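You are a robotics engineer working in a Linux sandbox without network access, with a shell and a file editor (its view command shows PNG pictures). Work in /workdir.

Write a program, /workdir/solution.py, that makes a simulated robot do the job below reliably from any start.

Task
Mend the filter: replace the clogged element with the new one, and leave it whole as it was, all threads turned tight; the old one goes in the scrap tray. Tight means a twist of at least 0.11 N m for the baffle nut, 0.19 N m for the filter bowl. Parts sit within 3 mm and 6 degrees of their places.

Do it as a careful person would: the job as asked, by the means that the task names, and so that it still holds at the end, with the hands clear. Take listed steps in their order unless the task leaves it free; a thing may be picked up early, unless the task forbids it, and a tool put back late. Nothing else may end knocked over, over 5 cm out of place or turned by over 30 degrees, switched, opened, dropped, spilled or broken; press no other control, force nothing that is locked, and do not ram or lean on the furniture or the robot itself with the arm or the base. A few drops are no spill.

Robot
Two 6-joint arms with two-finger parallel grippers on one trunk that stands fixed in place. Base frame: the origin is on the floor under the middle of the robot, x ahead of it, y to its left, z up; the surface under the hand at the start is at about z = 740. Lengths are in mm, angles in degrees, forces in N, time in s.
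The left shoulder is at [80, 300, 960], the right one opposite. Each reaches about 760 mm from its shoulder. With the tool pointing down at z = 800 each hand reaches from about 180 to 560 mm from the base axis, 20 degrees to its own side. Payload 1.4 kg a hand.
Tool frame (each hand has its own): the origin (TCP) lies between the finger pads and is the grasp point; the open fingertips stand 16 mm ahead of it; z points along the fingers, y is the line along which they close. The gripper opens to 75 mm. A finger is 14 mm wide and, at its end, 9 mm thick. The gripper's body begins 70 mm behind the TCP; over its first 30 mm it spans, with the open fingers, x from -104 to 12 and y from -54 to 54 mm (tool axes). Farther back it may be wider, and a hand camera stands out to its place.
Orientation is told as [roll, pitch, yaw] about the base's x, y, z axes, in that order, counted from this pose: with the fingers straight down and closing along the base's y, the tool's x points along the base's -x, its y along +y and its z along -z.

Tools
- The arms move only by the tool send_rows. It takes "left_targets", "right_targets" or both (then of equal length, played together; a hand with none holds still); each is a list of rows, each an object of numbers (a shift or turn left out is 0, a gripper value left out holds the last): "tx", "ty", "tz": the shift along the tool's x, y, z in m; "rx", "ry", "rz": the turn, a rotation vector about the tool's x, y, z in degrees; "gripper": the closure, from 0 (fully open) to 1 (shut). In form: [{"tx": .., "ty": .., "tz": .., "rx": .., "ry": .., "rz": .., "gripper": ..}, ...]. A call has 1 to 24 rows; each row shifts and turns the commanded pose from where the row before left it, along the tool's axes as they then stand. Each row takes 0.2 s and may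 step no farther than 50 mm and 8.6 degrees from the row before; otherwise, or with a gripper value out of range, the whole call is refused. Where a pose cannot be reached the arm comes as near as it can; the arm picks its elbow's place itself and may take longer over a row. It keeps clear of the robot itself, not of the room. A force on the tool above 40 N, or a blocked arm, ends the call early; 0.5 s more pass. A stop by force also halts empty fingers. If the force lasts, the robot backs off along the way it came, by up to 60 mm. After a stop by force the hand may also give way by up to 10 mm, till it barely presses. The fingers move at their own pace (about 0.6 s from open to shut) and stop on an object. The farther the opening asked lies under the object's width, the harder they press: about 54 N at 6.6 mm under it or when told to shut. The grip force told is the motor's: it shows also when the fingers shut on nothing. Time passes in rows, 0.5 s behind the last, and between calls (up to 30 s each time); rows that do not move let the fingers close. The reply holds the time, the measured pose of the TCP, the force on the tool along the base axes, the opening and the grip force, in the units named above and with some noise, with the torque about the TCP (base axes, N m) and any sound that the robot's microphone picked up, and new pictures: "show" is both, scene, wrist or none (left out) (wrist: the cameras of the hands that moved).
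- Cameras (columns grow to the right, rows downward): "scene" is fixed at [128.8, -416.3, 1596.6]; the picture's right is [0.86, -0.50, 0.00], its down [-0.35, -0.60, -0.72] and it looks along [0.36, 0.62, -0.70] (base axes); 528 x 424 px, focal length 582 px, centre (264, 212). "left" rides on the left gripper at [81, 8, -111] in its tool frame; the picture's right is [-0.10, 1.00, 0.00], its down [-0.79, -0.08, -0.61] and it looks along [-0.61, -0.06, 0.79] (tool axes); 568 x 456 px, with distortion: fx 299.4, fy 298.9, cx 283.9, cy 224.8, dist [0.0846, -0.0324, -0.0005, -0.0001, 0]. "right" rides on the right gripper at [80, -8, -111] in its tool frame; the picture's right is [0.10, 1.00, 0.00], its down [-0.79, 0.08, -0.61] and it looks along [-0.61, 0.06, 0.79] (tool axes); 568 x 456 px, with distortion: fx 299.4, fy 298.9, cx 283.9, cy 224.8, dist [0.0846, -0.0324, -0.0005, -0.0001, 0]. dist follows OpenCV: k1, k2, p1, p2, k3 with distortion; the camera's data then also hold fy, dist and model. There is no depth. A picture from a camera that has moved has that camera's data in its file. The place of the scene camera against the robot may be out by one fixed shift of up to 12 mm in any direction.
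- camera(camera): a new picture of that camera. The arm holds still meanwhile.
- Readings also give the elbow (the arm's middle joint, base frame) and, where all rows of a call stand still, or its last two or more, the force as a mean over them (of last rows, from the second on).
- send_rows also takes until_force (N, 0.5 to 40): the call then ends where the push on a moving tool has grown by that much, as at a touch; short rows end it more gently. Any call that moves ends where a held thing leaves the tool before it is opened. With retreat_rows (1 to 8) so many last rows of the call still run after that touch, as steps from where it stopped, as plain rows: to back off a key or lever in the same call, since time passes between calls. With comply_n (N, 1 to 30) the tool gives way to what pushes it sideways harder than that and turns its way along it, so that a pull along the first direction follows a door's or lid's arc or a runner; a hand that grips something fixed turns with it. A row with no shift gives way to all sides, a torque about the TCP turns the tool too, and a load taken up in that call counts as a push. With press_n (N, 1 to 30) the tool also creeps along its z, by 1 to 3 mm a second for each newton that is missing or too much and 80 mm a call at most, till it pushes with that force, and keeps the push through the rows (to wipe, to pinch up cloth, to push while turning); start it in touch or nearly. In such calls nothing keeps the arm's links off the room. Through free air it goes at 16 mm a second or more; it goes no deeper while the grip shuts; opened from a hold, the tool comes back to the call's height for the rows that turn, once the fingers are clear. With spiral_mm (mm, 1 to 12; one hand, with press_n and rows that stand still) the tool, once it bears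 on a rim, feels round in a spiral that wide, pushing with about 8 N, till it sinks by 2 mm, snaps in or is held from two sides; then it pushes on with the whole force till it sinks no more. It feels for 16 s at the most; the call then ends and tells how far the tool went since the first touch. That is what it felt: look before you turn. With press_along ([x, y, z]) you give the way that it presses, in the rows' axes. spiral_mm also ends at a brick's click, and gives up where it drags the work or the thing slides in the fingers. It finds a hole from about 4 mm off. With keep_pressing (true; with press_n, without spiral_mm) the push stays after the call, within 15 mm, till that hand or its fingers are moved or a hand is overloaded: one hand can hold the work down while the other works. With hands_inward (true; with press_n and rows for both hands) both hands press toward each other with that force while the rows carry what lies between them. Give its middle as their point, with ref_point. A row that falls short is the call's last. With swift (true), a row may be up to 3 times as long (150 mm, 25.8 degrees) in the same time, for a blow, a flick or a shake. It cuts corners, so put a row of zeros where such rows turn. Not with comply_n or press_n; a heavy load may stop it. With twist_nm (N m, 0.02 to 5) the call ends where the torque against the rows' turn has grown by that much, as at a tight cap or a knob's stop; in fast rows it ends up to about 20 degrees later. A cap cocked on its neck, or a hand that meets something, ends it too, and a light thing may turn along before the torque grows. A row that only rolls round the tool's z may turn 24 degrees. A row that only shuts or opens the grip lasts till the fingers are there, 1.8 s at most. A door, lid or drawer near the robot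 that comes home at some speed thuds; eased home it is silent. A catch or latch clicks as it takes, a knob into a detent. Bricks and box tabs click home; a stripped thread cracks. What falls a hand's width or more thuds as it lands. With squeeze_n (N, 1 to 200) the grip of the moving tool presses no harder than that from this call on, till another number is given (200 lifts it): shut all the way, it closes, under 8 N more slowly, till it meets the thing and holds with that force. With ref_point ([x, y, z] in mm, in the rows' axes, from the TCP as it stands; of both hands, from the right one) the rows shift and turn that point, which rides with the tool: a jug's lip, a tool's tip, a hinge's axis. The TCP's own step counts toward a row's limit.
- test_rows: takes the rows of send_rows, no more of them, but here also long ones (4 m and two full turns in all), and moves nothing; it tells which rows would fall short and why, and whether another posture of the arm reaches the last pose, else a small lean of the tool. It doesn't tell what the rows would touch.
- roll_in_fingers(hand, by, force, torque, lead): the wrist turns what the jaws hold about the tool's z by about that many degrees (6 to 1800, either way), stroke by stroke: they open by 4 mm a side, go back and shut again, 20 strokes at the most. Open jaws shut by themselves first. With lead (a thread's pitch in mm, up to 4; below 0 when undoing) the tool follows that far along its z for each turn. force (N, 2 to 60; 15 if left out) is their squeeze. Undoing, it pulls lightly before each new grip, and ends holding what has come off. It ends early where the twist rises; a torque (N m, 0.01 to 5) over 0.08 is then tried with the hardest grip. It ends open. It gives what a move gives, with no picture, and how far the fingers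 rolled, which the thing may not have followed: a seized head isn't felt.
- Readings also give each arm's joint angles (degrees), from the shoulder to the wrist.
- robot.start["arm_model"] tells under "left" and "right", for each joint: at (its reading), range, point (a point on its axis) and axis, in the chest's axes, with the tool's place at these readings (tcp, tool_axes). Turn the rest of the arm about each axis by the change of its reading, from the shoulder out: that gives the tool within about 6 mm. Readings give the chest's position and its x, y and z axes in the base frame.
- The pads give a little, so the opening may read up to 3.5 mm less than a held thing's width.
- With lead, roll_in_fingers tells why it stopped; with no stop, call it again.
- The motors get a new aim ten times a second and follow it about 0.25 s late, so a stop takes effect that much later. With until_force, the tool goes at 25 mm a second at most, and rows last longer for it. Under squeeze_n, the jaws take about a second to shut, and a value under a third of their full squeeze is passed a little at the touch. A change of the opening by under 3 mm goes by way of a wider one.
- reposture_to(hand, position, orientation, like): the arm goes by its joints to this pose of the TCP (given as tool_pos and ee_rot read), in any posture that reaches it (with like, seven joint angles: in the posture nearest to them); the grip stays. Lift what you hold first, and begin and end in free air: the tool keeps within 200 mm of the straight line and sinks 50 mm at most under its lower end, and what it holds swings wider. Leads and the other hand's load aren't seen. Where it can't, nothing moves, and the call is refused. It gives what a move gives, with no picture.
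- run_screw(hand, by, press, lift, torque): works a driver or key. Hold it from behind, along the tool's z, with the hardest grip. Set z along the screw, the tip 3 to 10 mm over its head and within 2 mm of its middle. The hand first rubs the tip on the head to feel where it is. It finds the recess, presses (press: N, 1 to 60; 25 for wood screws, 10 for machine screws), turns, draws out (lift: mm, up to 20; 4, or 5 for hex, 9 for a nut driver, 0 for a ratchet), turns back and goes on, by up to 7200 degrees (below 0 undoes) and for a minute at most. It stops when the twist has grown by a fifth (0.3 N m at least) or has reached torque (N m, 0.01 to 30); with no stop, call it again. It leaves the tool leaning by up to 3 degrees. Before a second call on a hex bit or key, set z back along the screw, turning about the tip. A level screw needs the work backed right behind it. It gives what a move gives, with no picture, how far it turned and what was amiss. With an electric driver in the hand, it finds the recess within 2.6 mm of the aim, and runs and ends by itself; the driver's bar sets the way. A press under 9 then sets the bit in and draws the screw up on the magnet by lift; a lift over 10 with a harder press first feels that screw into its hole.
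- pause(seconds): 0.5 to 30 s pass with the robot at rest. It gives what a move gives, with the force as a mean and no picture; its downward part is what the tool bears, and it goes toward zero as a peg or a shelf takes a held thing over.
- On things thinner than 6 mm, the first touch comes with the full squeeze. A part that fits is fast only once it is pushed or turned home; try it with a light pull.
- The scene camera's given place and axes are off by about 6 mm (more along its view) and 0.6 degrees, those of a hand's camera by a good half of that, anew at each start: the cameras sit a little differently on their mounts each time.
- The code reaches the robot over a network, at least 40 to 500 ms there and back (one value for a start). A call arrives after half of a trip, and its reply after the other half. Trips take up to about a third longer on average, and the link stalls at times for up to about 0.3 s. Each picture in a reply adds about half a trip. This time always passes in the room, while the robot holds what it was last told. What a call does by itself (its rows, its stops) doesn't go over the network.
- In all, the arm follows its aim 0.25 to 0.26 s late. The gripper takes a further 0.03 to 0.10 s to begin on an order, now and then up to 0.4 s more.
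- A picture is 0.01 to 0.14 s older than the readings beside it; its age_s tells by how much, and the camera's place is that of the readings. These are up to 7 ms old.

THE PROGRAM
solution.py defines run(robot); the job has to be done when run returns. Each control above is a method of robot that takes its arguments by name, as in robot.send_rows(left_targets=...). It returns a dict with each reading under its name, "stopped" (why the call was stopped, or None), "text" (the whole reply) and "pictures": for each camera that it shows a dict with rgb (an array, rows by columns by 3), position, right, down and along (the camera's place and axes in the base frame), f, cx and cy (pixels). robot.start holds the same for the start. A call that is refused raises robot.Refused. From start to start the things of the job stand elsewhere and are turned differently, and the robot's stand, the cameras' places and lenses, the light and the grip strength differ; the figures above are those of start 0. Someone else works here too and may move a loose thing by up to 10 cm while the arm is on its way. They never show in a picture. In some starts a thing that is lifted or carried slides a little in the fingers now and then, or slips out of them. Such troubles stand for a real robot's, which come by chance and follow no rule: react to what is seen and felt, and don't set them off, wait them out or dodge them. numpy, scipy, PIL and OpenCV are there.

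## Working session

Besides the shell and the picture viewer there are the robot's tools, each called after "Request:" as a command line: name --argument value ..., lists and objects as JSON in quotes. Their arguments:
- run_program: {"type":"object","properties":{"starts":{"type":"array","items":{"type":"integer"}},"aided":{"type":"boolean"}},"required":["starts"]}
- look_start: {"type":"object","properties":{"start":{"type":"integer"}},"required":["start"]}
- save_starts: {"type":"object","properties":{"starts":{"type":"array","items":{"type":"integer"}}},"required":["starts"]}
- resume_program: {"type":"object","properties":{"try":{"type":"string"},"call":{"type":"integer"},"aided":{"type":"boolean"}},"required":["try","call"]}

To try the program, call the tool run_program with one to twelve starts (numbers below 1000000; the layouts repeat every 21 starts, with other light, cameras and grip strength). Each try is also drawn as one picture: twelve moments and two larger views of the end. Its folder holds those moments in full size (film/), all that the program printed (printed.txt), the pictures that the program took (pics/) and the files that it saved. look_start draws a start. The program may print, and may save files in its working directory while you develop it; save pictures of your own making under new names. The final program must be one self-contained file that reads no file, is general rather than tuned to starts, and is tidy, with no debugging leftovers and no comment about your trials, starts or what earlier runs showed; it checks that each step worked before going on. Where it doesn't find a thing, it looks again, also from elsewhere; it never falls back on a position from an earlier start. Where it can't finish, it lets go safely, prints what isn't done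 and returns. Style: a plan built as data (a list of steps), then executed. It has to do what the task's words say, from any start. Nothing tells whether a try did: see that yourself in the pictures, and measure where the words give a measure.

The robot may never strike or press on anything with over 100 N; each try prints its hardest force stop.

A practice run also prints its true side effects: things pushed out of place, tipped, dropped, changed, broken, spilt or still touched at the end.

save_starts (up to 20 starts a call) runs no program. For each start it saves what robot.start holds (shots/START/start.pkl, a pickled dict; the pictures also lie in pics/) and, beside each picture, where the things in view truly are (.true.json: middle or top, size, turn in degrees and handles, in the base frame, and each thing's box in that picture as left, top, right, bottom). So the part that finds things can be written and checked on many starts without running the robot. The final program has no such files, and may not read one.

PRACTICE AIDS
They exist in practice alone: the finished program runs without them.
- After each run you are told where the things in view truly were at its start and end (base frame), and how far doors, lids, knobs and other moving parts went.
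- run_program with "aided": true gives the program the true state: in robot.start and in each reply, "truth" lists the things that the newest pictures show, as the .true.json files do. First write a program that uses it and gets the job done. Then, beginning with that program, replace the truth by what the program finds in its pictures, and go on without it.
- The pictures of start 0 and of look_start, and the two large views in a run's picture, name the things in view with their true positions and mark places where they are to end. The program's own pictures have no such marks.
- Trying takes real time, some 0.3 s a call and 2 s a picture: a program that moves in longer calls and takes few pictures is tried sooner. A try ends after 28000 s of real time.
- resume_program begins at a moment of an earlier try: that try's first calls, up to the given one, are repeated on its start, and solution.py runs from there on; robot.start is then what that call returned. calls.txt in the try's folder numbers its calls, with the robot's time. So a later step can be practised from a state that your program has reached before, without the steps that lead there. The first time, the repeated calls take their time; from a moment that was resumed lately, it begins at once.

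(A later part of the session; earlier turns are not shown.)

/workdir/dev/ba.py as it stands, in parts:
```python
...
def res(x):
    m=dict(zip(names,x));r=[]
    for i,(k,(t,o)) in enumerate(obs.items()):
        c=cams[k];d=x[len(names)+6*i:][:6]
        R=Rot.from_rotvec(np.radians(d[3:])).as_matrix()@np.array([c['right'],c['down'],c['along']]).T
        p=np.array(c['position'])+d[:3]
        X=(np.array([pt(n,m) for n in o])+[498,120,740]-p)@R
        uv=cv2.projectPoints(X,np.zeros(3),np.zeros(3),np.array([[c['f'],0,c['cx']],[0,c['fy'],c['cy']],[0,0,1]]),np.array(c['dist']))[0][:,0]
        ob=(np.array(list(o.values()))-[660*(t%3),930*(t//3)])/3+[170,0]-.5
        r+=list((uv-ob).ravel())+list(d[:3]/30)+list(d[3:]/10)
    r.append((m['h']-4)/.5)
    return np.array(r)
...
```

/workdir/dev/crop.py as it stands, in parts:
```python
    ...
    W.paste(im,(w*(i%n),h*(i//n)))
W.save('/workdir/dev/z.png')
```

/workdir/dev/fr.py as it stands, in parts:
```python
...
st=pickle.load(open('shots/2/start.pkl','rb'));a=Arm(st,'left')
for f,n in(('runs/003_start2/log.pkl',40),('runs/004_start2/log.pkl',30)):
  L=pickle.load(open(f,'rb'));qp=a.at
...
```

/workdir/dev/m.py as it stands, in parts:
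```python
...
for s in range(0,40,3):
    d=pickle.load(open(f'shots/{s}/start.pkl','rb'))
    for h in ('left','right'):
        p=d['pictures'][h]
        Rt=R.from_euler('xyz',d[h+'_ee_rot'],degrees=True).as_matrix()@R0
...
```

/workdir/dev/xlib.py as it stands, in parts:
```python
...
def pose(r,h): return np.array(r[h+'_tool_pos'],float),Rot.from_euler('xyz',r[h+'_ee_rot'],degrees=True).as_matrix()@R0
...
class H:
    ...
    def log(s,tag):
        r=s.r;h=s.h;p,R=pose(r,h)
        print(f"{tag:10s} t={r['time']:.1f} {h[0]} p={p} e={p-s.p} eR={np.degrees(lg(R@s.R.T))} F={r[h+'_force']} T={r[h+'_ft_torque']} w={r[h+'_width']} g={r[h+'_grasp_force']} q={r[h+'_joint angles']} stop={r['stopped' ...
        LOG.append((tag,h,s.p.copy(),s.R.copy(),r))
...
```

```bash
cd /workdir; cat > dev/eng.py <<'E'
import numpy as np,cv2
from scipy.spatial.transform import Rotation
np.set_printoptions(precision=2,suppress=True,linewidth=200)
def turn(v): return cv2.Rodrigues(np.radians(np.asarray(v,float)))[0]
def turn_of(R): return np.degrees(Rotation.from_matrix(R).as_rotvec())
def frame(R=np.eye(3),p=(0,0,0)):
    T=np.eye(4);T[:3,:3]=R;T[:3,3]=p;return T
def apply(T,P): return np.asarray(P,float)@T[:3,:3].T+T[:3,3]
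def nudge(T,x): return T@frame(turn(x[3:6]),x[:3])
inv=np.linalg.inv
LIGHT,RED,BLUE=np.eye(3)
class Shot:
    def __init__(s,pic):
        s.rgb=pic['rgb'];r,g,b=np.moveaxis(pic['rgb'].astype(np.float32),2,0)
        s.chan=cv2.GaussianBlur(np.dstack([(r+g+b)/3,r-g,b-(r+g)/2]),(0,0),.6)
        s.K=np.array([[pic['f'],0,pic['cx']],[0,pic.get('fy',pic['f']),pic['cy']],[0,0,1]]);s.dist=np.array(pic.get('dist',np.zeros(5)),float)
        u,_,vt=np.linalg.svd(np.array([pic['right'],pic['down'],pic['along']]).T)
        s.told=frame(u@vt,pic['position']);s.size=np.array(s.rgb.shape[1::-1])
    def project(s,P):
        xy=P[...,:2]/np.maximum(P[...,2:],1);r2=np.minimum((xy**2).sum(-1,keepdims=True),2.5)
        xy=xy*(1+s.dist[0]*r2+s.dist[1]*r2**2)+2*xy*(xy@s.dist[[3,2]])[...,None]+r2*s.dist[[3,2]]
        return xy*np.diag(s.K)[:2]+s.K[:2,2]
    def sample(s,uv):
        uv=uv.astype(np.float32);return cv2.remap(s.chan,uv[...,0],uv[...,1],cv2.INTER_LINEAR,borderMode=cv2.BORDER_REPLICATE)
    def normals(s,E):
        uv=s.project(E[:,0]);t=s.project(E[:,0]+.2*E[:,1])-uv;o=s.project(E[:,0]+.2*E[:,2])-uv
        n=t[:,::-1]*[1,-1]/(np.linalg.norm(t,axis=1,keepdims=True)+1e-9)
        return uv,n*np.where((n*o).sum(1)<0,-1,1)[:,None]
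    def slopes(s,uv,n,W,span):
        d=np.arange(-span-.75,span+1,.5);t=n[:,::-1]*[1,-1]
        pr=sum(np.einsum('ijk,ik->ij',s.sample(uv[:,None]+n[:,None]*d[:,None]+k*t[:,None]),W) for k in(-1,0,1))/3
        return d[1:-1],pr[:,2:]-pr[:,:-2]
    def edges(s,uv,n,W,span):
        d,g=s.slopes(uv,n,W,span)
        peak=(g[:,1:-1]>=g[:,:-2])&(g[:,1:-1]>g[:,2:])
        sc=np.where(peak,g[:,1:-1],0)*np.exp(-.5*(d[1:-1]/span)**2)
        i=sc.argmax(1)+1;k=np.arange(len(g));a,b,c=g[k,i-1],g[k,i],g[k,i+1]
        return d[i]+.25*(a-c)/np.minimum(a-2*b+c,-1e-6),np.where(sc.max(1)>0,b,0)
def line(a,b,out,w,n):
    a,b=np.array(a,float),np.array(b,float);E=np.zeros((n,4,3))
    E[:,0]=a+np.outer((np.arange(n)+.5)/n,b-a);E[:,1]=(b-a)/np.linalg.norm(b-a);E[:,2]=out;E[:,3]=w;return E
def carry(T,E):
    E=E.copy();E[:,:3]=E[:,:3]@T[:3,:3].T;E[:,0]+=T[:3,3];return E
def mount(h):
    s=1 if h=='left' else -1
    r=np.array([-.098*s,.995,0]);a=np.array([-.609,-.06*s,.791]);r/=np.linalg.norm(r);a-=r*(a@r);a/=np.linalg.norm(a)
    return frame(np.array([r,np.cross(a,r),a]).T,[80.5,8*s,-111.5])
def draw(shot,Es,k=3,box=None):
    im=cv2.resize((255*(shot.rgb/255)**.7).astype(np.uint8),None,fx=k,fy=k,interpolation=cv2.INTER_CUBIC)
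    for uv,col in Es:
        for p in uv:
            if np.abs(p).max()<2000: cv2.circle(im,tuple(np.round(((p+.5)*k-.5)*8).astype(int)),6,col,-1,cv2.LINE_AA,3)
    return im if box is None else im[box[1]*k:box[3]*k,box[0]*k:box[2]*k]
def sheet(ims,n,name='/workdir/dev/z.png'):
    ims=list(ims)+[np.zeros_like(ims[0])]*(-len(ims)%n)
    cv2.imwrite(name,np.vstack([np.hstack(ims[i:i+n]) for i in range(0,len(ims),n)])[...,::-1])
E
cat > dev/fing.py <<'E'
import sys;sys.path.insert(0,'dev')
from eng import *
import pickle
from scipy.optimize import least_squares
from scipy.sparse import lil_matrix
data=[];keys={}
for s in range(40):
    d=pickle.load(open(f'shots/{s}/start.pkl','rb'))
    for h in('left','right'): data.append((Shot(d['pictures'][h]),h,d[h+'_width'],keys.setdefault((s,h),len(keys))))
for tag,h,p,R,r in pickle.load(open('runs/005_start5/log.pkl','rb')):
    if tag=='look' and r[h+'_width']>10: data.append((Shot(r['pictures'][h]),h,r[h+'_width'],keys[5,h]))
m0=np.array([7.5,2.2,15,6.5,-12,24.5,-51, 0,3,13,-6,2,-40,-35,15.5])
def fe(m,w):
    xo,t0,z0,t1,z1,t2,z2,ti,xa,za,xb,zb,xc,zc,zt=m;E=[]
    for s in(-1,1):
        P=lambda x,t,z:(x,s*(w/2+t),z)
        mid=lambda a,b,f:np.array(a)*(1-f)+np.array(b)*f
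        o=(0,s,0);i=(0,-s,0)
        A,B,C=P(xo,t0,z0),P(xo,t1,z1),P(xo,t2,z2)
        E+=[line(mid(A,B,.06),mid(A,B,.95),o,LIGHT,10),line(mid(B,C,.05),mid(B,C,.9),o,LIGHT,12)]
        A,B,C=P(xa,ti,za),P(xb,ti,zb),P(xc,ti,zc)
        E+=[line(mid(A,B,.1),mid(A,B,.9),i,LIGHT,5),line(mid(B,C,.1),C,i,LIGHT,12),line(P(xo,.3,zt),P(xo,1.8,zt),(0,0,1),LIGHT,3)]
    return np.concatenate(E)
def model(m,x,h,w): return carry(inv(nudge(mount(h),x)),fe(m,w))
X=np.zeros((len(keys),6));m=m0.copy()
# coarse
for sh,h,w,k in data[:80]:
    best=[]
    gx=cv2.GaussianBlur(cv2.Sobel(np.log(sh.chan[...,0]+10),cv2.CV_32F,1,0),(0,0),1.5);gy=cv2.GaussianBlur(cv2.Sobel(np.log(sh.chan[...,0]+10),cv2.CV_32F,0,1),(0,0),1.5)
    g=np.stack(np.meshgrid(*[np.arange(-9,9.1,1.)]*3),-1).reshape(-1,3);E=model(m,np.zeros(6),h,w);uv,n=sh.normals(E)
    UV=np.round(sh.project(E[None,:,0]-g[:,None])).astype(int);u=UV[...,0].clip(0,567);v=UV[...,1].clip(0,455)
    sc=np.minimum(gx[v,u]*n[:,0]+gy[v,u]*n[:,1],1.2).sum(1);X[k,:3]=g[sc.argmax()]
for span in(7,5,3,2,2):
    obs=[]
    for sh,h,w,k in data:
        E=model(m,X[k],h,w);uv,n=sh.normals(E);d,st=sh.edges(uv,n,E[:,3],span);obs.append((uv+n*d[:,None],n,np.clip((st-2)/8,0,1)))
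    N=len(E)
    def res(z):
        mm=z[:15];XX=z[15:].reshape(-1,6)
        return np.concatenate([((sh.project(model(mm,XX[k],h,w)[:,0])-o[0])*o[1]).sum(1)*o[2]/.4 for (sh,h,w,k),o in zip(data,obs)]+[(XX/[5,5,5,.4,.4,.4]).ravel(),(mm-m0)/4])
    S=lil_matrix((len(data)*N+X.size+15,15+X.size));S[:,:15]=1
    for i,dd in enumerate(data): S[i*N:(i+1)*N,15+6*dd[3]:21+6*dd[3]]=1
    for i in range(X.size): S[len(data)*N+i,15+i]=1
    s=least_squares(res,np.r_[m,X.ravel()],jac_sparsity=S,loss='soft_l1',max_nfev=25,x_scale='jac');m=s.x[:15];X=s.x[15:].reshape(-1,6)
    print(m,np.median(np.abs(s.fun))*.4,X.mean(0),X.std(0))
print(X[0::2].mean(0),X[1::2].mean(0),np.abs(X).max(0))
sheet([draw(sh,[(sh.project(model(m,X[k],h,w)[:,0]),(255,0,0))],2,(100,150,460,340)) for sh,h,w,k in [data[i] for i in(0,1,2,3,13,21,81,83,87)]],3)
E
time python3 dev/fing.py
```

```text
[  7.25   0.39  29.66   7.42 -11.83  25.31 -54.59   0.82  -5.01  13.69  -8.83  15.08 -52.28 -44.36  14.27] 0.10462807744884817 [-0.8  -0.38  0.25  0.25  0.18 -0.01] [2.65 2.24 5.66 0.34 0.34 0.22]
[  5.9    8.81 -21.7    7.72 -12.06  22.09 -46.67   0.3    4.19  10.43  -9.01  12.49  30.05  72.36  14.8 ] 0.0744150218075923 [-0.41  0.08  0.4   0.03  0.08  0.  ] [2.35 2.33 5.26 0.22 0.22 0.24]
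[  6.17   7.34  11.89   7.6  -12.54  22.97 -49.22   0.13 -91.26  33.72  -0.35  10.05 -57.12 -36.94  14.2 ] 0.010176421527197999 [-0.42  0.09  0.34  0.    0.07  0.04] [2.22 2.18 5.02 0.22 0.27 0.2 ]
[  6.19   6.5   16.77   7.11 -11.43  22.97 -49.28   0.28 163.89 -28.76 -10.72  11.74 -46.68 -40.52  14.2 ] 0.0 [-0.44  0.07  0.05 -0.01  0.1   0.01] [2.21 2.17 4.89 0.21 0.25 0.2 ]
[  6.44   0.16 149.83   7.16 -11.19  21.64 -45.95   0.73 136.25 -23.51 -10.65  14.95 -75.94 -80.81  14.71] 0.03587912098740431 [-0.42 -0.13 -0.03  0.1   0.14 -0.  ] [2.11 2.08 4.29 0.22 0.27 0.18]
[-0.51 -0.07  0.95  0.04  0.13 -0.02] [-0.32 -0.19 -1.01  0.16  0.14  0.01] [ 4.92  5.23 15.73  0.64  1.75  0.68]
real	4m14.116s
user	4m5.531s
sys	0m3.386s
```

View /workdir/dev/z.png

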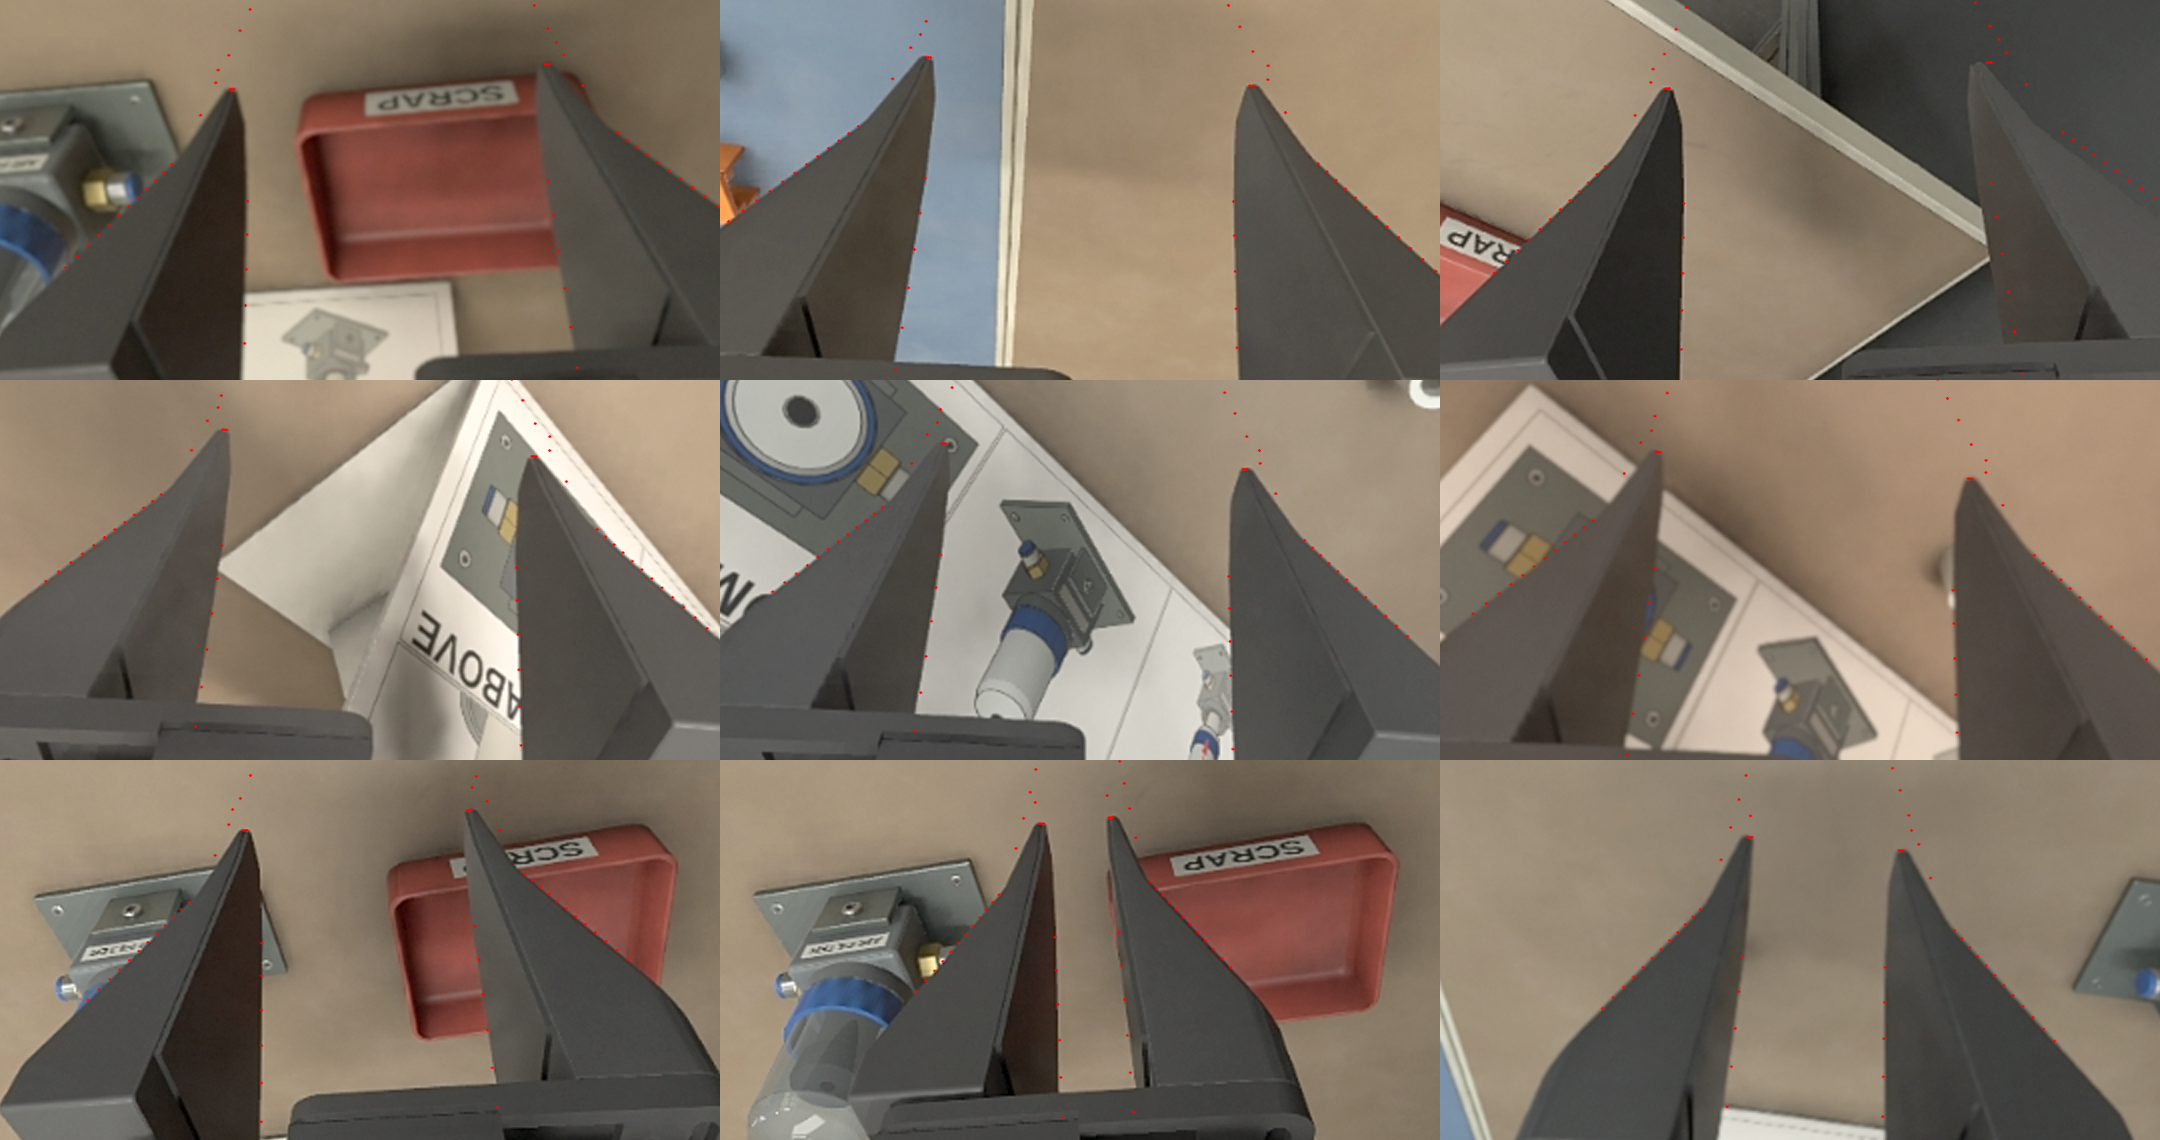

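```bash
cd /workdir; cat > dev/fing.py <<'E'
import sys;sys.path.insert(0,'dev')
from eng import *
import pickle
data=[];keys={}
for s in range(40):
    d=pickle.load(open(f'shots/{s}/start.pkl','rb'))
    for h in('left','right'): data.append((Shot(d['pictures'][h]),h,d[h+'_width'],keys.setdefault((s,h),len(keys))))
for tag,h,p,R,r in pickle.load(open('runs/005_start5/log.pkl','rb')):
    if tag=='look' and r[h+'_width']>10: data+=[(Shot(r['pictures'][h]),h,r[h+'_width'],keys[5,h])]*2
m0=np.array([7,2.2,7,21.5, .3,2,-10,-19,-33,14.5])
def fe(m,w):
    xo,t0,t1,t2,ti,xa,xb,xc,xd,zt=m;E=[]
    for s in(-1,1):
        P=lambda x,t,z:(x,s*(w/2+t),z)
        mid=lambda a,b,f:np.array(a)*(1-f)+np.array(b)*f
        o=(0,s,0);i=(0,-s,0)
        A,B,C=P(xo,t0,14),P(xo,t1,-12),P(xo,t2,-45)
        E+=[line(mid(A,B,.06),mid(A,B,.95),o,LIGHT,10),line(mid(B,C,.05),mid(B,C,.9),o,LIGHT,12)]
        A,B,C,D=P(xa,ti,14.5),P(xb,ti,12),P(xc,ti,-3),P(xd,ti,-25)
        E+=[line(mid(A,B,.1),mid(A,B,.8),i,LIGHT,3),line(mid(B,C,.1),C,i,LIGHT,6),line(C,D,i,LIGHT,8),line(P(xo,.3,zt),P(xo,1.8,zt),(0,0,1),LIGHT,3)]
    return np.concatenate(E)
def model(m,x,h,w): return carry(inv(nudge(mount(h),x)),fe(m,w))
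X=np.zeros((len(keys),6));m=m0.copy();M=len(m);bad=set()
for sh,h,w,k in data[:80]:
    lg=np.log(sh.chan[...,0]+10)
    gx=cv2.GaussianBlur(cv2.Sobel(lg,cv2.CV_32F,1,0),(0,0),1.5);gy=cv2.GaussianBlur(cv2.Sobel(lg,cv2.CV_32F,0,1),(0,0),1.5)
    g=np.stack(np.meshgrid(*[np.arange(-8,8.1,1.)]*2,np.arange(-14,14.1,1)),-1).reshape(-1,3);E=model(m,np.zeros(6),h,w);uv,n=sh.normals(E)
    UV=np.round(sh.project(E[None,:,0]-g[:,None])).astype(int);u=UV[...,0].clip(0,567);v=UV[...,1].clip(0,455)
    sc=np.minimum(gx[v,u]*n[:,0]+gy[v,u]*n[:,1],.6).sum(1);X[k,:3]=g[sc.argmax()]
    if sc.max()/len(E)<.45: bad.add(k)
print(len(bad))
for span in(5,4,3,3,2,2,2):
    n_=M+X.size;A=np.zeros((n_,n_));b=np.zeros(n_);rs=[]
    for sh,h,w,k in data:
        if k in bad: continue
        z=np.r_[m,X[k]];f=lambda z:sh.project(model(z[:M],z[M:],h,w)[:,0])
        E=model(m,X[k],h,w);uv,n=sh.normals(E);d,st=sh.edges(uv,n,E[:,3],span)
        wt=np.clip((st-2)/8,0,1)/(1+(d/(span/3))**2)/.4**2;rs.append(d)
        J=np.array([((f(z+.01*e)-uv)*n).sum(1)/.01 for e in np.eye(M+6)]).T;ix=np.r_[:M,M+6*k:M+6*k+6]
        A[np.ix_(ix,ix)]+=J.T@(J*wt[:,None]);b[ix]+=J.T@(wt*d)
    pr=np.r_[np.full(M,1/16),np.tile(1/np.array([2.3,2.3,5,.3,.3,.3])**2,len(X))]
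    dz=np.linalg.solve(A+np.diag(pr),b-pr*np.r_[m-m0,X.ravel()]);m=m+dz[:M];X=X+dz[M:].reshape(-1,6)
    g=[k for k in range(80) if k not in bad]
    print(m,np.median(np.abs(rs)),X[g].mean(0),X[g].std(0))
print(np.median(rs,0),np.abs(X[g]).max(0));print(X[10:12],X[4:6])
sheet([draw(sh,[(sh.project(model(m,X[k],h,w)[:,0]),(255,0,0))],2,(100,150,460,340)) for sh,h,w,k in [data[i] for i in(0,1,3,83,87,93)]],3)
E
time python3 dev/fing.py
```

```text
28
[  6.51   2.88   7.46  21.18   0.48 -15.39  -9.87 -21.51 -35.24  14.36] 0.8141262574289446 [-0.16 -0.08 -0.77  0.04  0.1   0.02] [2.   2.26 4.23 0.22 0.19 0.18]
[  6.59   2.92   7.5   21.24   0.55 -21.51 -10.37 -22.15 -35.78  14.67] 0.14858632241764635 [-0.19 -0.18 -0.5   0.1   0.11  0.02] [1.94 2.25 4.25 0.21 0.16 0.16]
[  6.57   2.94   7.57  21.35   0.68 -29.75 -11.51 -23.   -36.68  14.99] 0.13510246476375948 [-0.15 -0.31 -0.17  0.12  0.1   0.04] [1.93 2.25 4.25 0.21 0.16 0.16]
[  6.65   2.96   7.59  21.36   0.78 -33.96 -12.06 -23.36 -37.09  15.08] 0.1354395521546779 [-0.12 -0.35 -0.19  0.15  0.09  0.04] [1.93 2.24 4.25 0.21 0.15 0.16]
[  6.61   2.96   7.58  21.34   0.8  -28.15 -12.05 -23.3  -37.08  14.94] 0.13158980554637342 [-0.13 -0.28 -0.33  0.12  0.09  0.04] [1.92 2.25 4.26 0.21 0.14 0.15]
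[  6.63   2.96   7.58  21.34   0.82 -30.49 -12.16 -23.38 -37.17  14.95] 0.1260707723155957 [-0.12 -0.3  -0.34  0.13  0.09  0.04] [1.92 2.24 4.26 0.21 0.14 0.15]
[  6.61   2.96   7.58  21.35   0.84 -27.79 -12.31 -23.52 -37.3   14.97] 0.12417712039444884 [-0.11 -0.28 -0.32  0.13  0.08  0.04] [1.91 2.24 4.26 0.21 0.15 0.15]
[      0.03       0.03       0.01      -0.        -0.03      -0.04      -0.06      -0.04      -0.03      -0.04       0.01       0.01      -0.01      -0.02      -0.03       0.        -0.        -0.01
      -0.04      -0.04      -0.06      -0.06      -0.26      -1.41      -1.73       0.13       0.19       0.29       0.37       0.25       0.12       0.03      -0.06      -0.12      -0.17      -0.25
      -0.28      -0.36      -0.42      -0.33      -0.04       0.23      -0.01       0.01       0.01      -0.         0.        -0.04      -0.03      -0.03      -0.05      -0.02       0.05       0.05
       0.03       0.04       0.03       0.04       0.02       0.04       0.02       0.03       0.06       0.04      -1.82      -1.8  -152697.25      -0.31      -0.17       0.03       0.16       0.11
       0.05      -0.05      -0.08      -0.         0.09       0.09       0.11       0.14       0.18      -0.23       0.08       0.25] [ 4.6   5.56 12.52  0.59  0.38  0.35]
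[[ 1.85  3.75 -2.72  0.04  0.17  0.18]
 [-3.   -2.81  3.5  -0.01 -0.11 -0.23]] [[-3.8   0.17  5.18 -0.16  0.38  0.25]
 [ 0.4   2.76  2.65  0.18 -0.08 -0.12]]
real	0m33.675s
user	0m27.274s
sys	0m2.886s
```

View /workdir/dev/z.png

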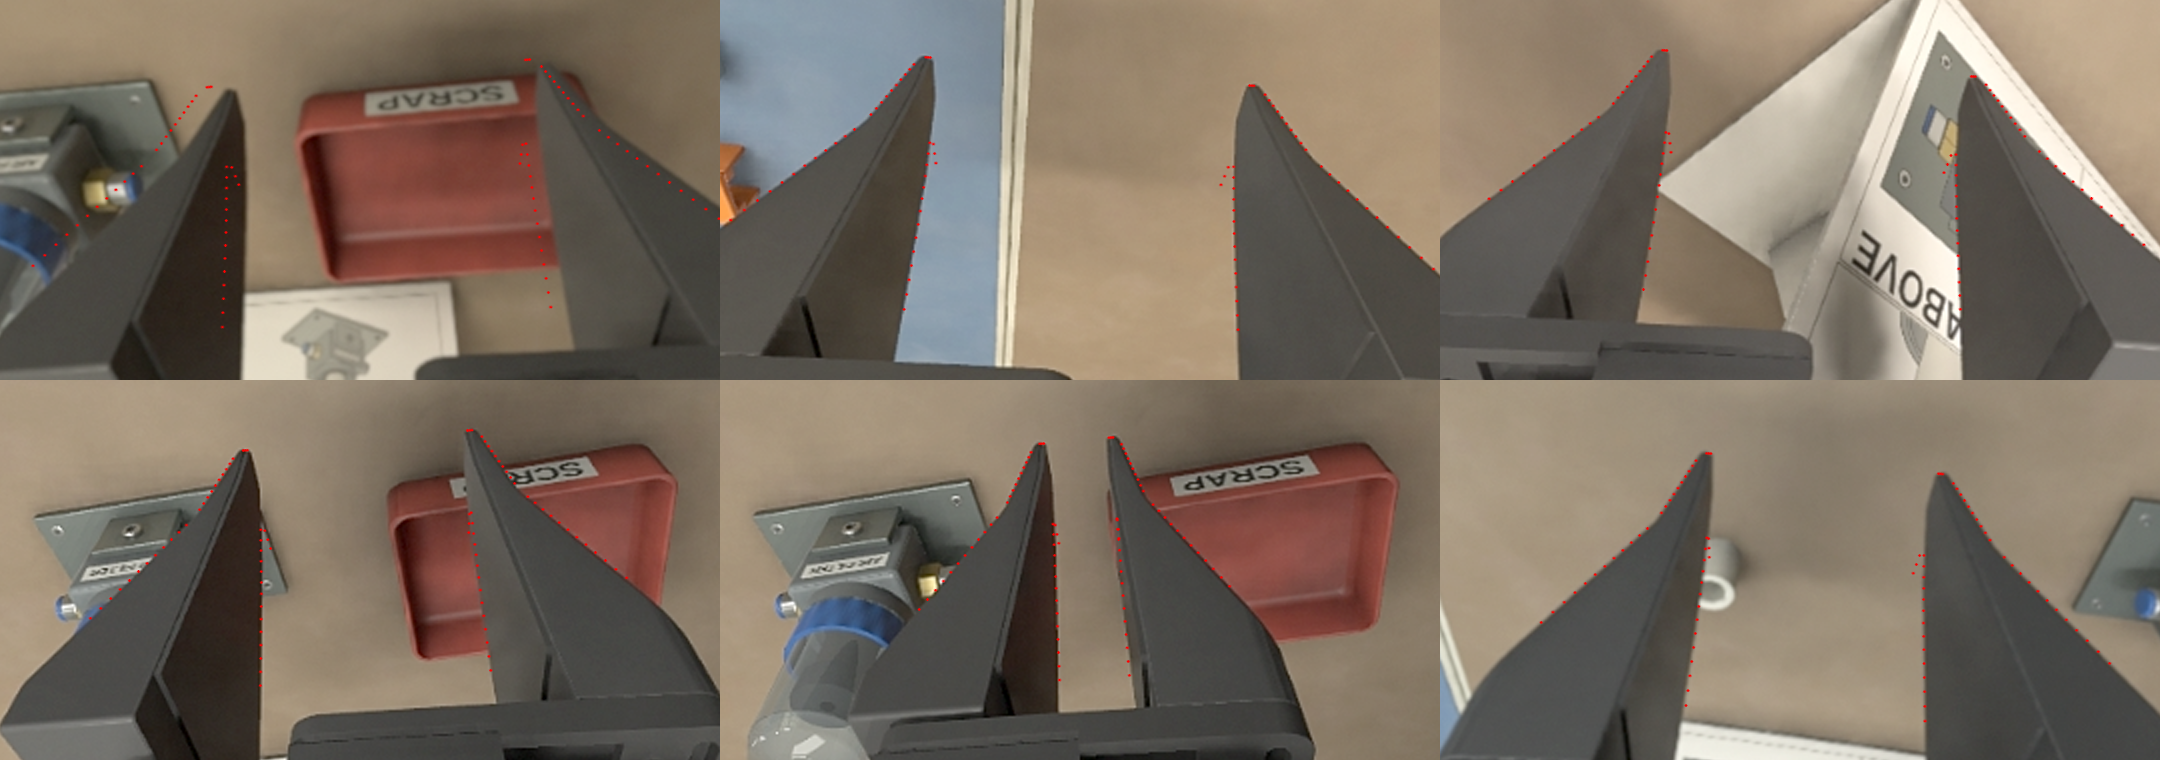

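```bash
cd /workdir; cat >> dev/eng.py <<'E'
def arc(r,z,a0,a1,out,w,n):
    """out=(radial,axial)"""
    a=np.radians(a0+(a1-a0)*(np.arange(n)+.5)/n);u=np.c_[np.cos(a),np.sin(a),0*a];E=np.zeros((n,4,3))
    E[:,0]=r*u+[0,0,z];E[:,1]=u[:,[1,0,2]]*[-1,1,0];E[:,2]=out[0]*u+[0,0,out[1]];E[:,3]=w;return E
def bearing(eye): return np.degrees(np.arctan2(eye[1],eye[0]))
def flanks(eye,r,z0,z1,w,n):
    half=np.arccos(min(r/np.hypot(*eye[:2]),.99));E=[]
    for s in(-1,1):
        a=np.arctan2(eye[1],eye[0])+s*half;u=np.array([np.cos(a),np.sin(a),0]);E.append(line(r*u+[0,0,z0],r*u+[0,0,z1],u,w,n))
    return np.concatenate(E)
def drum(r,z0,z1):
    a=np.arange(16)*np.pi/8;return np.array([[r*np.cos(t),r*np.sin(t),z] for t in a for z in(z0,z1)])
def box(u,v,z0,z1): return np.array([[a*u,b*v,z] for a in(-1,1) for b in(-1,1) for z in(z0,z1)],float)
def finger_edges(w):
    E=[]
    for s in(-1,1):
        P=lambda x,t,z:(x,s*(w/2+t),z)
        E+=[line(P(6.6,3.23,12.5),P(6.6,7.35,-10.7),(0,s,0),LIGHT,10),line(P(6.6,8.27,-13.65),P(6.6,19.97,-41.7),(0,s,0),LIGHT,12),
            line(P(-13.4,.84,10.5),P(-23.5,.84,-3),(0,-s,0),LIGHT,6),line(P(-23.5,.84,-3),P(-37.3,.84,-25),(0,-s,0),LIGHT,8),line(P(6.6,.5,15),P(6.6,2,15),(0,0,1),LIGHT,3)]
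    return np.concatenate(E)
def hand_solids(w):
    S=[]
    for s in(-1,1):
        f=lambda pts:np.array([(x,s*(w/2+t),z) for x,t,z in pts])
        S+=[f([(7,0,15),(7,3,15),(-8,0,16),(-8,3,16),(7,8,-12),(7,0,-12),(-29,0,-12)]),f([(7,0,-12),(7,8,-12),(-29,0,-12),(7,25,-51),(7,27,-60),(7,0,-60),(-55,0,-60),(-55,27,-60)])]
    return S+[np.array([(x,y,z) for x in(12,-100) for y in(-56,56) for z in(-56,-100)])]
def shadow(shot,solids,grow=2):
    m=np.zeros(shot.size[::-1],np.uint8)
    for P in solids:
        h=cv2.convexHull(np.round(shot.project(P)).clip(-3000,3000).astype(np.int32));cv2.fillConvexPoly(m,h,1);cv2.polylines(m,[h],True,1,2*grow)
    return m
def clear(shot,mask,P):
    uv=np.round(shot.project(P)).astype(int);ok=((uv>=3)&(uv<shot.size-3)).all(1)&(P[:,2]>20);uv=uv.clip(0,shot.size-1)
    return ok&(mask[uv[:,1],uv[:,0]]==0)
E
cat > dev/fil.py <<'E'
import sys;sys.path.insert(0,'dev')
from eng import *
import pickle
from xlib import pose
names='a b h h0 lu lv l0 l1 rr r0 r1 ri kr k0 k1'.split()
m0=np.array([40,60,4.5,0,28.4,21.6,41,51,26,58,76,23,5,141,150.])
def fe(m,eye):
    d=dict(zip(names,m));a,b=d['a'],d['b'];G=[];pl=[]
    for o,hl,hw in(((1,0),a,b),((-1,0),a,b),((0,1),b,a),((0,-1),b,a)):
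        o=np.array([*o,0.]);t=o[[1,0,2]];z=d['h0'] if eye@o>round(hl,-1) else d['h']
        pl.append(line(o*hl-t*(hw-2)+[0,0,z],o*hl+t*(hw-2)+[0,0,z],o,RED,24 if hw>50 else 16))
    G.append(np.concatenate(pl))
    u,v,z0,z1=-d['lu'],d['lv'],d['l0'],d['l1']
    G.append(np.concatenate([line((u,-v+2,z0),(u,v-2,z0),(0,0,-1),-LIGHT,10),line((u,-v+2,z1),(u,v-2,z1),(0,0,1),-LIGHT,10)]+[line((u,s*v,z0+1.5),(u,s*v,z1-1.5),(0,s,0),-LIGHT,4) for s in(-1,1)]))
    b_=bearing(eye)
    G.append(np.concatenate([arc(d['rr'],d['r0'],b_-70,b_+70,(0,-1),-BLUE,16),arc(d['ri'],d['r1'],b_-70,b_+70,(0,1),-BLUE,16),flanks(eye,d['rr'],d['r0']+2,d['r1']-2,-BLUE,6)]))
    G.append(np.concatenate([flanks(eye,d['kr'],d['k0']+1,d['k1']-1,LIGHT,3),arc(d['kr'],d['k0'],b_-50,b_+50,(0,-1),LIGHT,3),arc(d['kr'],d['k1'],b_+130,b_+230,(0,1),LIGHT,3)]))
    return G
F=frame(p=(498,120,740));data=[]
for tag,h,p,R,r in pickle.load(open('runs/004_start2/log.pkl','rb')):
    if tag=='look':
        sh=Shot(r['pictures'][h]);data.append((sh,r[h+'_width'],frame(pose(r,h)[1],pose(r,h)[0]),r))
MT=nudge(mount('left'),[-3.8,.17,5.18,-.16,.38,.25])
def camT(sh,x): return nudge(sh.told@inv(mount('left'))@MT,x)
X=np.zeros((len(data),6));m=m0.copy();M=len(m)
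def vis(sh,w,T):
    eye=inv(T)[:3,3];G=fe(m,eye);hand=shadow(sh,[apply(inv(MT),S) for S in hand_solids(w)],3)
    up=shadow(sh,[apply(T,S) for S in(box(29,29,5,55),box(34,21,5,36),box(10,50,24,44),drum(27,55,142))])
    ok=[clear(sh,hand|up,apply(T,G[0][:,0])),clear(sh,hand,apply(T,G[1][:,0]))&((-eye[0]-28)>.3*np.linalg.norm(eye-[-28,0,46]))]+[clear(sh,hand,apply(T,g[:,0])) for g in G[2:]]
    return np.concatenate(ok),eye
for k,(sh,w,Tt,r) in enumerate(data):
    T=inv(camT(sh,X[k]))@F;ok,eye=vis(sh,w,T);E=carry(T,np.concatenate(fe(m,eye)))[ok];uv,n=sh.normals(E)
    g=np.stack(np.meshgrid(*[np.arange(-40,41,2.)]*2),-1).reshape(-1,2)
    pr=np.einsum('ijk,jk->ij',sh.sample(uv+g[:,None]+2.5*n)-sh.sample(uv+g[:,None]-2.5*n),E[:,3]);sc=np.clip(pr,-15,15).mean(1)
    s=g[sc.argmax()];X[k,3:5]=np.degrees([s[1]/300,-s[0]/300]);print(s,sc.max())
for it,span in enumerate((8,6,4,3,3,2,2,2,2)):
    n_=M+X.size;A=np.zeros((n_,n_));b=np.zeros(n_);rs=[];out=[]
    for k,(sh,w,Tt,r) in enumerate(data):
        ok,eye=vis(sh,w,inv(camT(sh,X[k]))@F)
        mod=lambda z:carry(inv(camT(sh,z[M:]))@F,np.concatenate(fe(z[:M],eye)))[ok]
        z=np.r_[m,X[k]];E=mod(z);uv,n=sh.normals(E);d,st=sh.edges(uv,n,E[:,3],span)
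        wt=np.clip((st-1)/4,0,1)/(1+(d/(span/3))**2)/.5**2;rr=np.full(len(ok),np.nan);rr[ok]=np.where(st>2,d,np.nan);rs.append(rr);out.append((uv,uv+n*d[:,None]))
        J=np.array([((sh.project(mod(z+.01*e)[:,0])-uv)*n).sum(1)/.01 for e in np.eye(M+6)]).T;ix=np.r_[:M,M+6*k:M+6*k+6]
        A[np.ix_(ix,ix)]+=J.T@(J*wt[:,None]);b[ix]+=J.T@(wt*d)
    pm=np.full(M,1/4 if it>2 else 100.);pm[[1,3]]=[400,400]
    pr=np.r_[pm,np.tile(1/np.array([15,15,15,4,4,4])**2,len(X))]
    dz=np.linalg.solve(A+np.diag(pr),b-pr*np.r_[m-m0,X.ravel()]);m=m+dz[:M];X=X+dz[M:].reshape(-1,6)
print({k:round(float(v),2) for k,v in zip(names,m)},np.nanmedian(np.abs(rs)))
for k,(sh,w,Tt,r) in enumerate(data):
    Tr=camT(sh,X[k])@inv(MT);Tt=sh.told@inv(mount('left'));D=inv(Tt)@Tr
    print(r['left_joint angles'],'world',Tr[:3,3]-Tt[:3,3],turn_of(Tr[:3,:3]@Tt[:3,:3].T),'tool',D[:3,3],turn_of(D[:3,:3]),round(np.nanmedian(np.abs(rs[k])),2))
sheet([draw(data[k][0],[(out[k][0],(255,0,0)),(out[k][1],(0,255,0))],3,(170,0,390,310)) for k in (1,2,5,7,8,9)],3)
E
time python3 dev/fil.py
```

```text
[-4. -4.] 8.419833325503165
[-4. -4.] 9.223239768515615
[-2. 12.] 9.651744073239442
[ 2. 14.] 9.754565891229882
[-6.  6.] 9.881700524659914
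[-4. -4.] 10.718362997668658
[ 0. -6.] 8.553211696007672
[ 4. -4.] 7.234945208938034
[ 4. -6.] 11.304734822745635
[-2. -6.] 8.192836051341146
[-4.  0.] 11.538886343667267
[-6. -6.] 9.455198496107071
{'a': 40.16, 'b': 59.98, 'h': 4.76, 'h0': -0.01, 'lu': 28.48, 'lv': 21.36, 'l0': 41.1, 'l1': 51.74, 'rr': 26.25, 'r0': 67.84, 'r1': 86.18, 'ri': 23.8, 'kr': 5.55, 'k0': 140.73, 'k1': 149.67} 0.1971050307182361
[22.3, 15.4, 0.0, 101.6, 34.2, 89.6, 0.2] world [-2.9   0.83  3.3 ] [-0.11 -1.24  1.4 ] tool [ 1.03 -0.37 -4.33] [-0.99 -1.2  -1.04] 0.15
[22.4, 14.8, 0.0, 116.9, 17.8, 89.7, 0.3] world [-3.06  1.37  4.07] [-0.17 -1.34  1.63] tool [ 0.81  0.07 -5.21] [-1.13 -1.31 -1.22] 0.15
[9.1, 27.5, 0.0, 96.7, 39.2, 64.6, -57.0] world [-2.7   0.71  5.05] [ 2.78 -0.56  1.59] tool [-1.16 -2.2  -5.21] [-2.07  2.44 -0.59] 0.23
[8.5, 46.5, 0.0, 64.0, 69.4, 60.7, -91.6] world [-2.02 -0.38  3.71] [ 3.98 -0.93  0.83] tool [-2.47 -1.86 -2.91] [-0.57  4.09 -0.55] 0.31
[18.4, 37.4, 0.0, 68.8, 67.5, 82.7, -41.6] world [-1.71  1.57  2.51] [ 0.91 -1.31  1.52] tool [ 1.76 -0.77 -2.83] [-1.82  0.11 -1.23] 0.18
[24.2, 35.6, 0.0, 71.7, 65.0, 93.4, 23.8] world [ 0.66 -0.04  1.47] [ 0.49 -1.12  1.57] tool [-0.87 -0.04 -1.35] [-0.72 -1.12 -1.47] 0.16
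[36.3, 30.2, 0.0, 92.4, 43.5, 116.4, 62.7] world [-1.9  -1.87  3.89] [-0.25 -2.35  1.41] tool [ 0.32 -0.77 -4.64] [ 0.51 -1.95 -1.87] 0.15
[36.3, 46.9, 0.0, 63.9, 69.6, 119.2, 93.2] world [-0.43 -3.54  3.73] [ 0.12 -2.53  1.22] tool [ 0.99 -1.67 -4.78] [ 1.21 -1.52 -2.03] 0.29
[19.4, 49.4, 0.0, 44.8, 84.7, 90.9, 86.7] world [-0.16  0.01  2.14] [ 1.31 -2.06  1.5 ] tool [ 0.02  0.11 -2.14] [ 1.37 -2.03 -1.48] 0.16
[20.6, 11.8, 0.0, 138.6, -15.7, 87.1, -2.8] world [-5.39  0.57  4.34] [-0.55 -1.51  1.93] tool [ 0.51 -1.74 -6.71] [-1.47 -1.61 -1.26] 0.22
[22.0, 52.9, 0.0, 37.0, 84.9, 88.9, -3.0] world [-0.82  0.14  1.76] [ 0.51 -1.55  1.53] tool [ 0.63 -0.25 -1.82] [-1.26 -1.21 -1.4 ] 0.18
[18.9, 1.5, 0.0, 151.8, -17.1, 85.9, -4.5] world [-4.23  2.68  4.25] [-0.49 -1.19  2.13] tool [ 0.62  0.65 -6.51] [-1.52 -1.29 -1.49] 0.22
real	0m9.775s
user	0m8.194s
sys	0m0.460s
```

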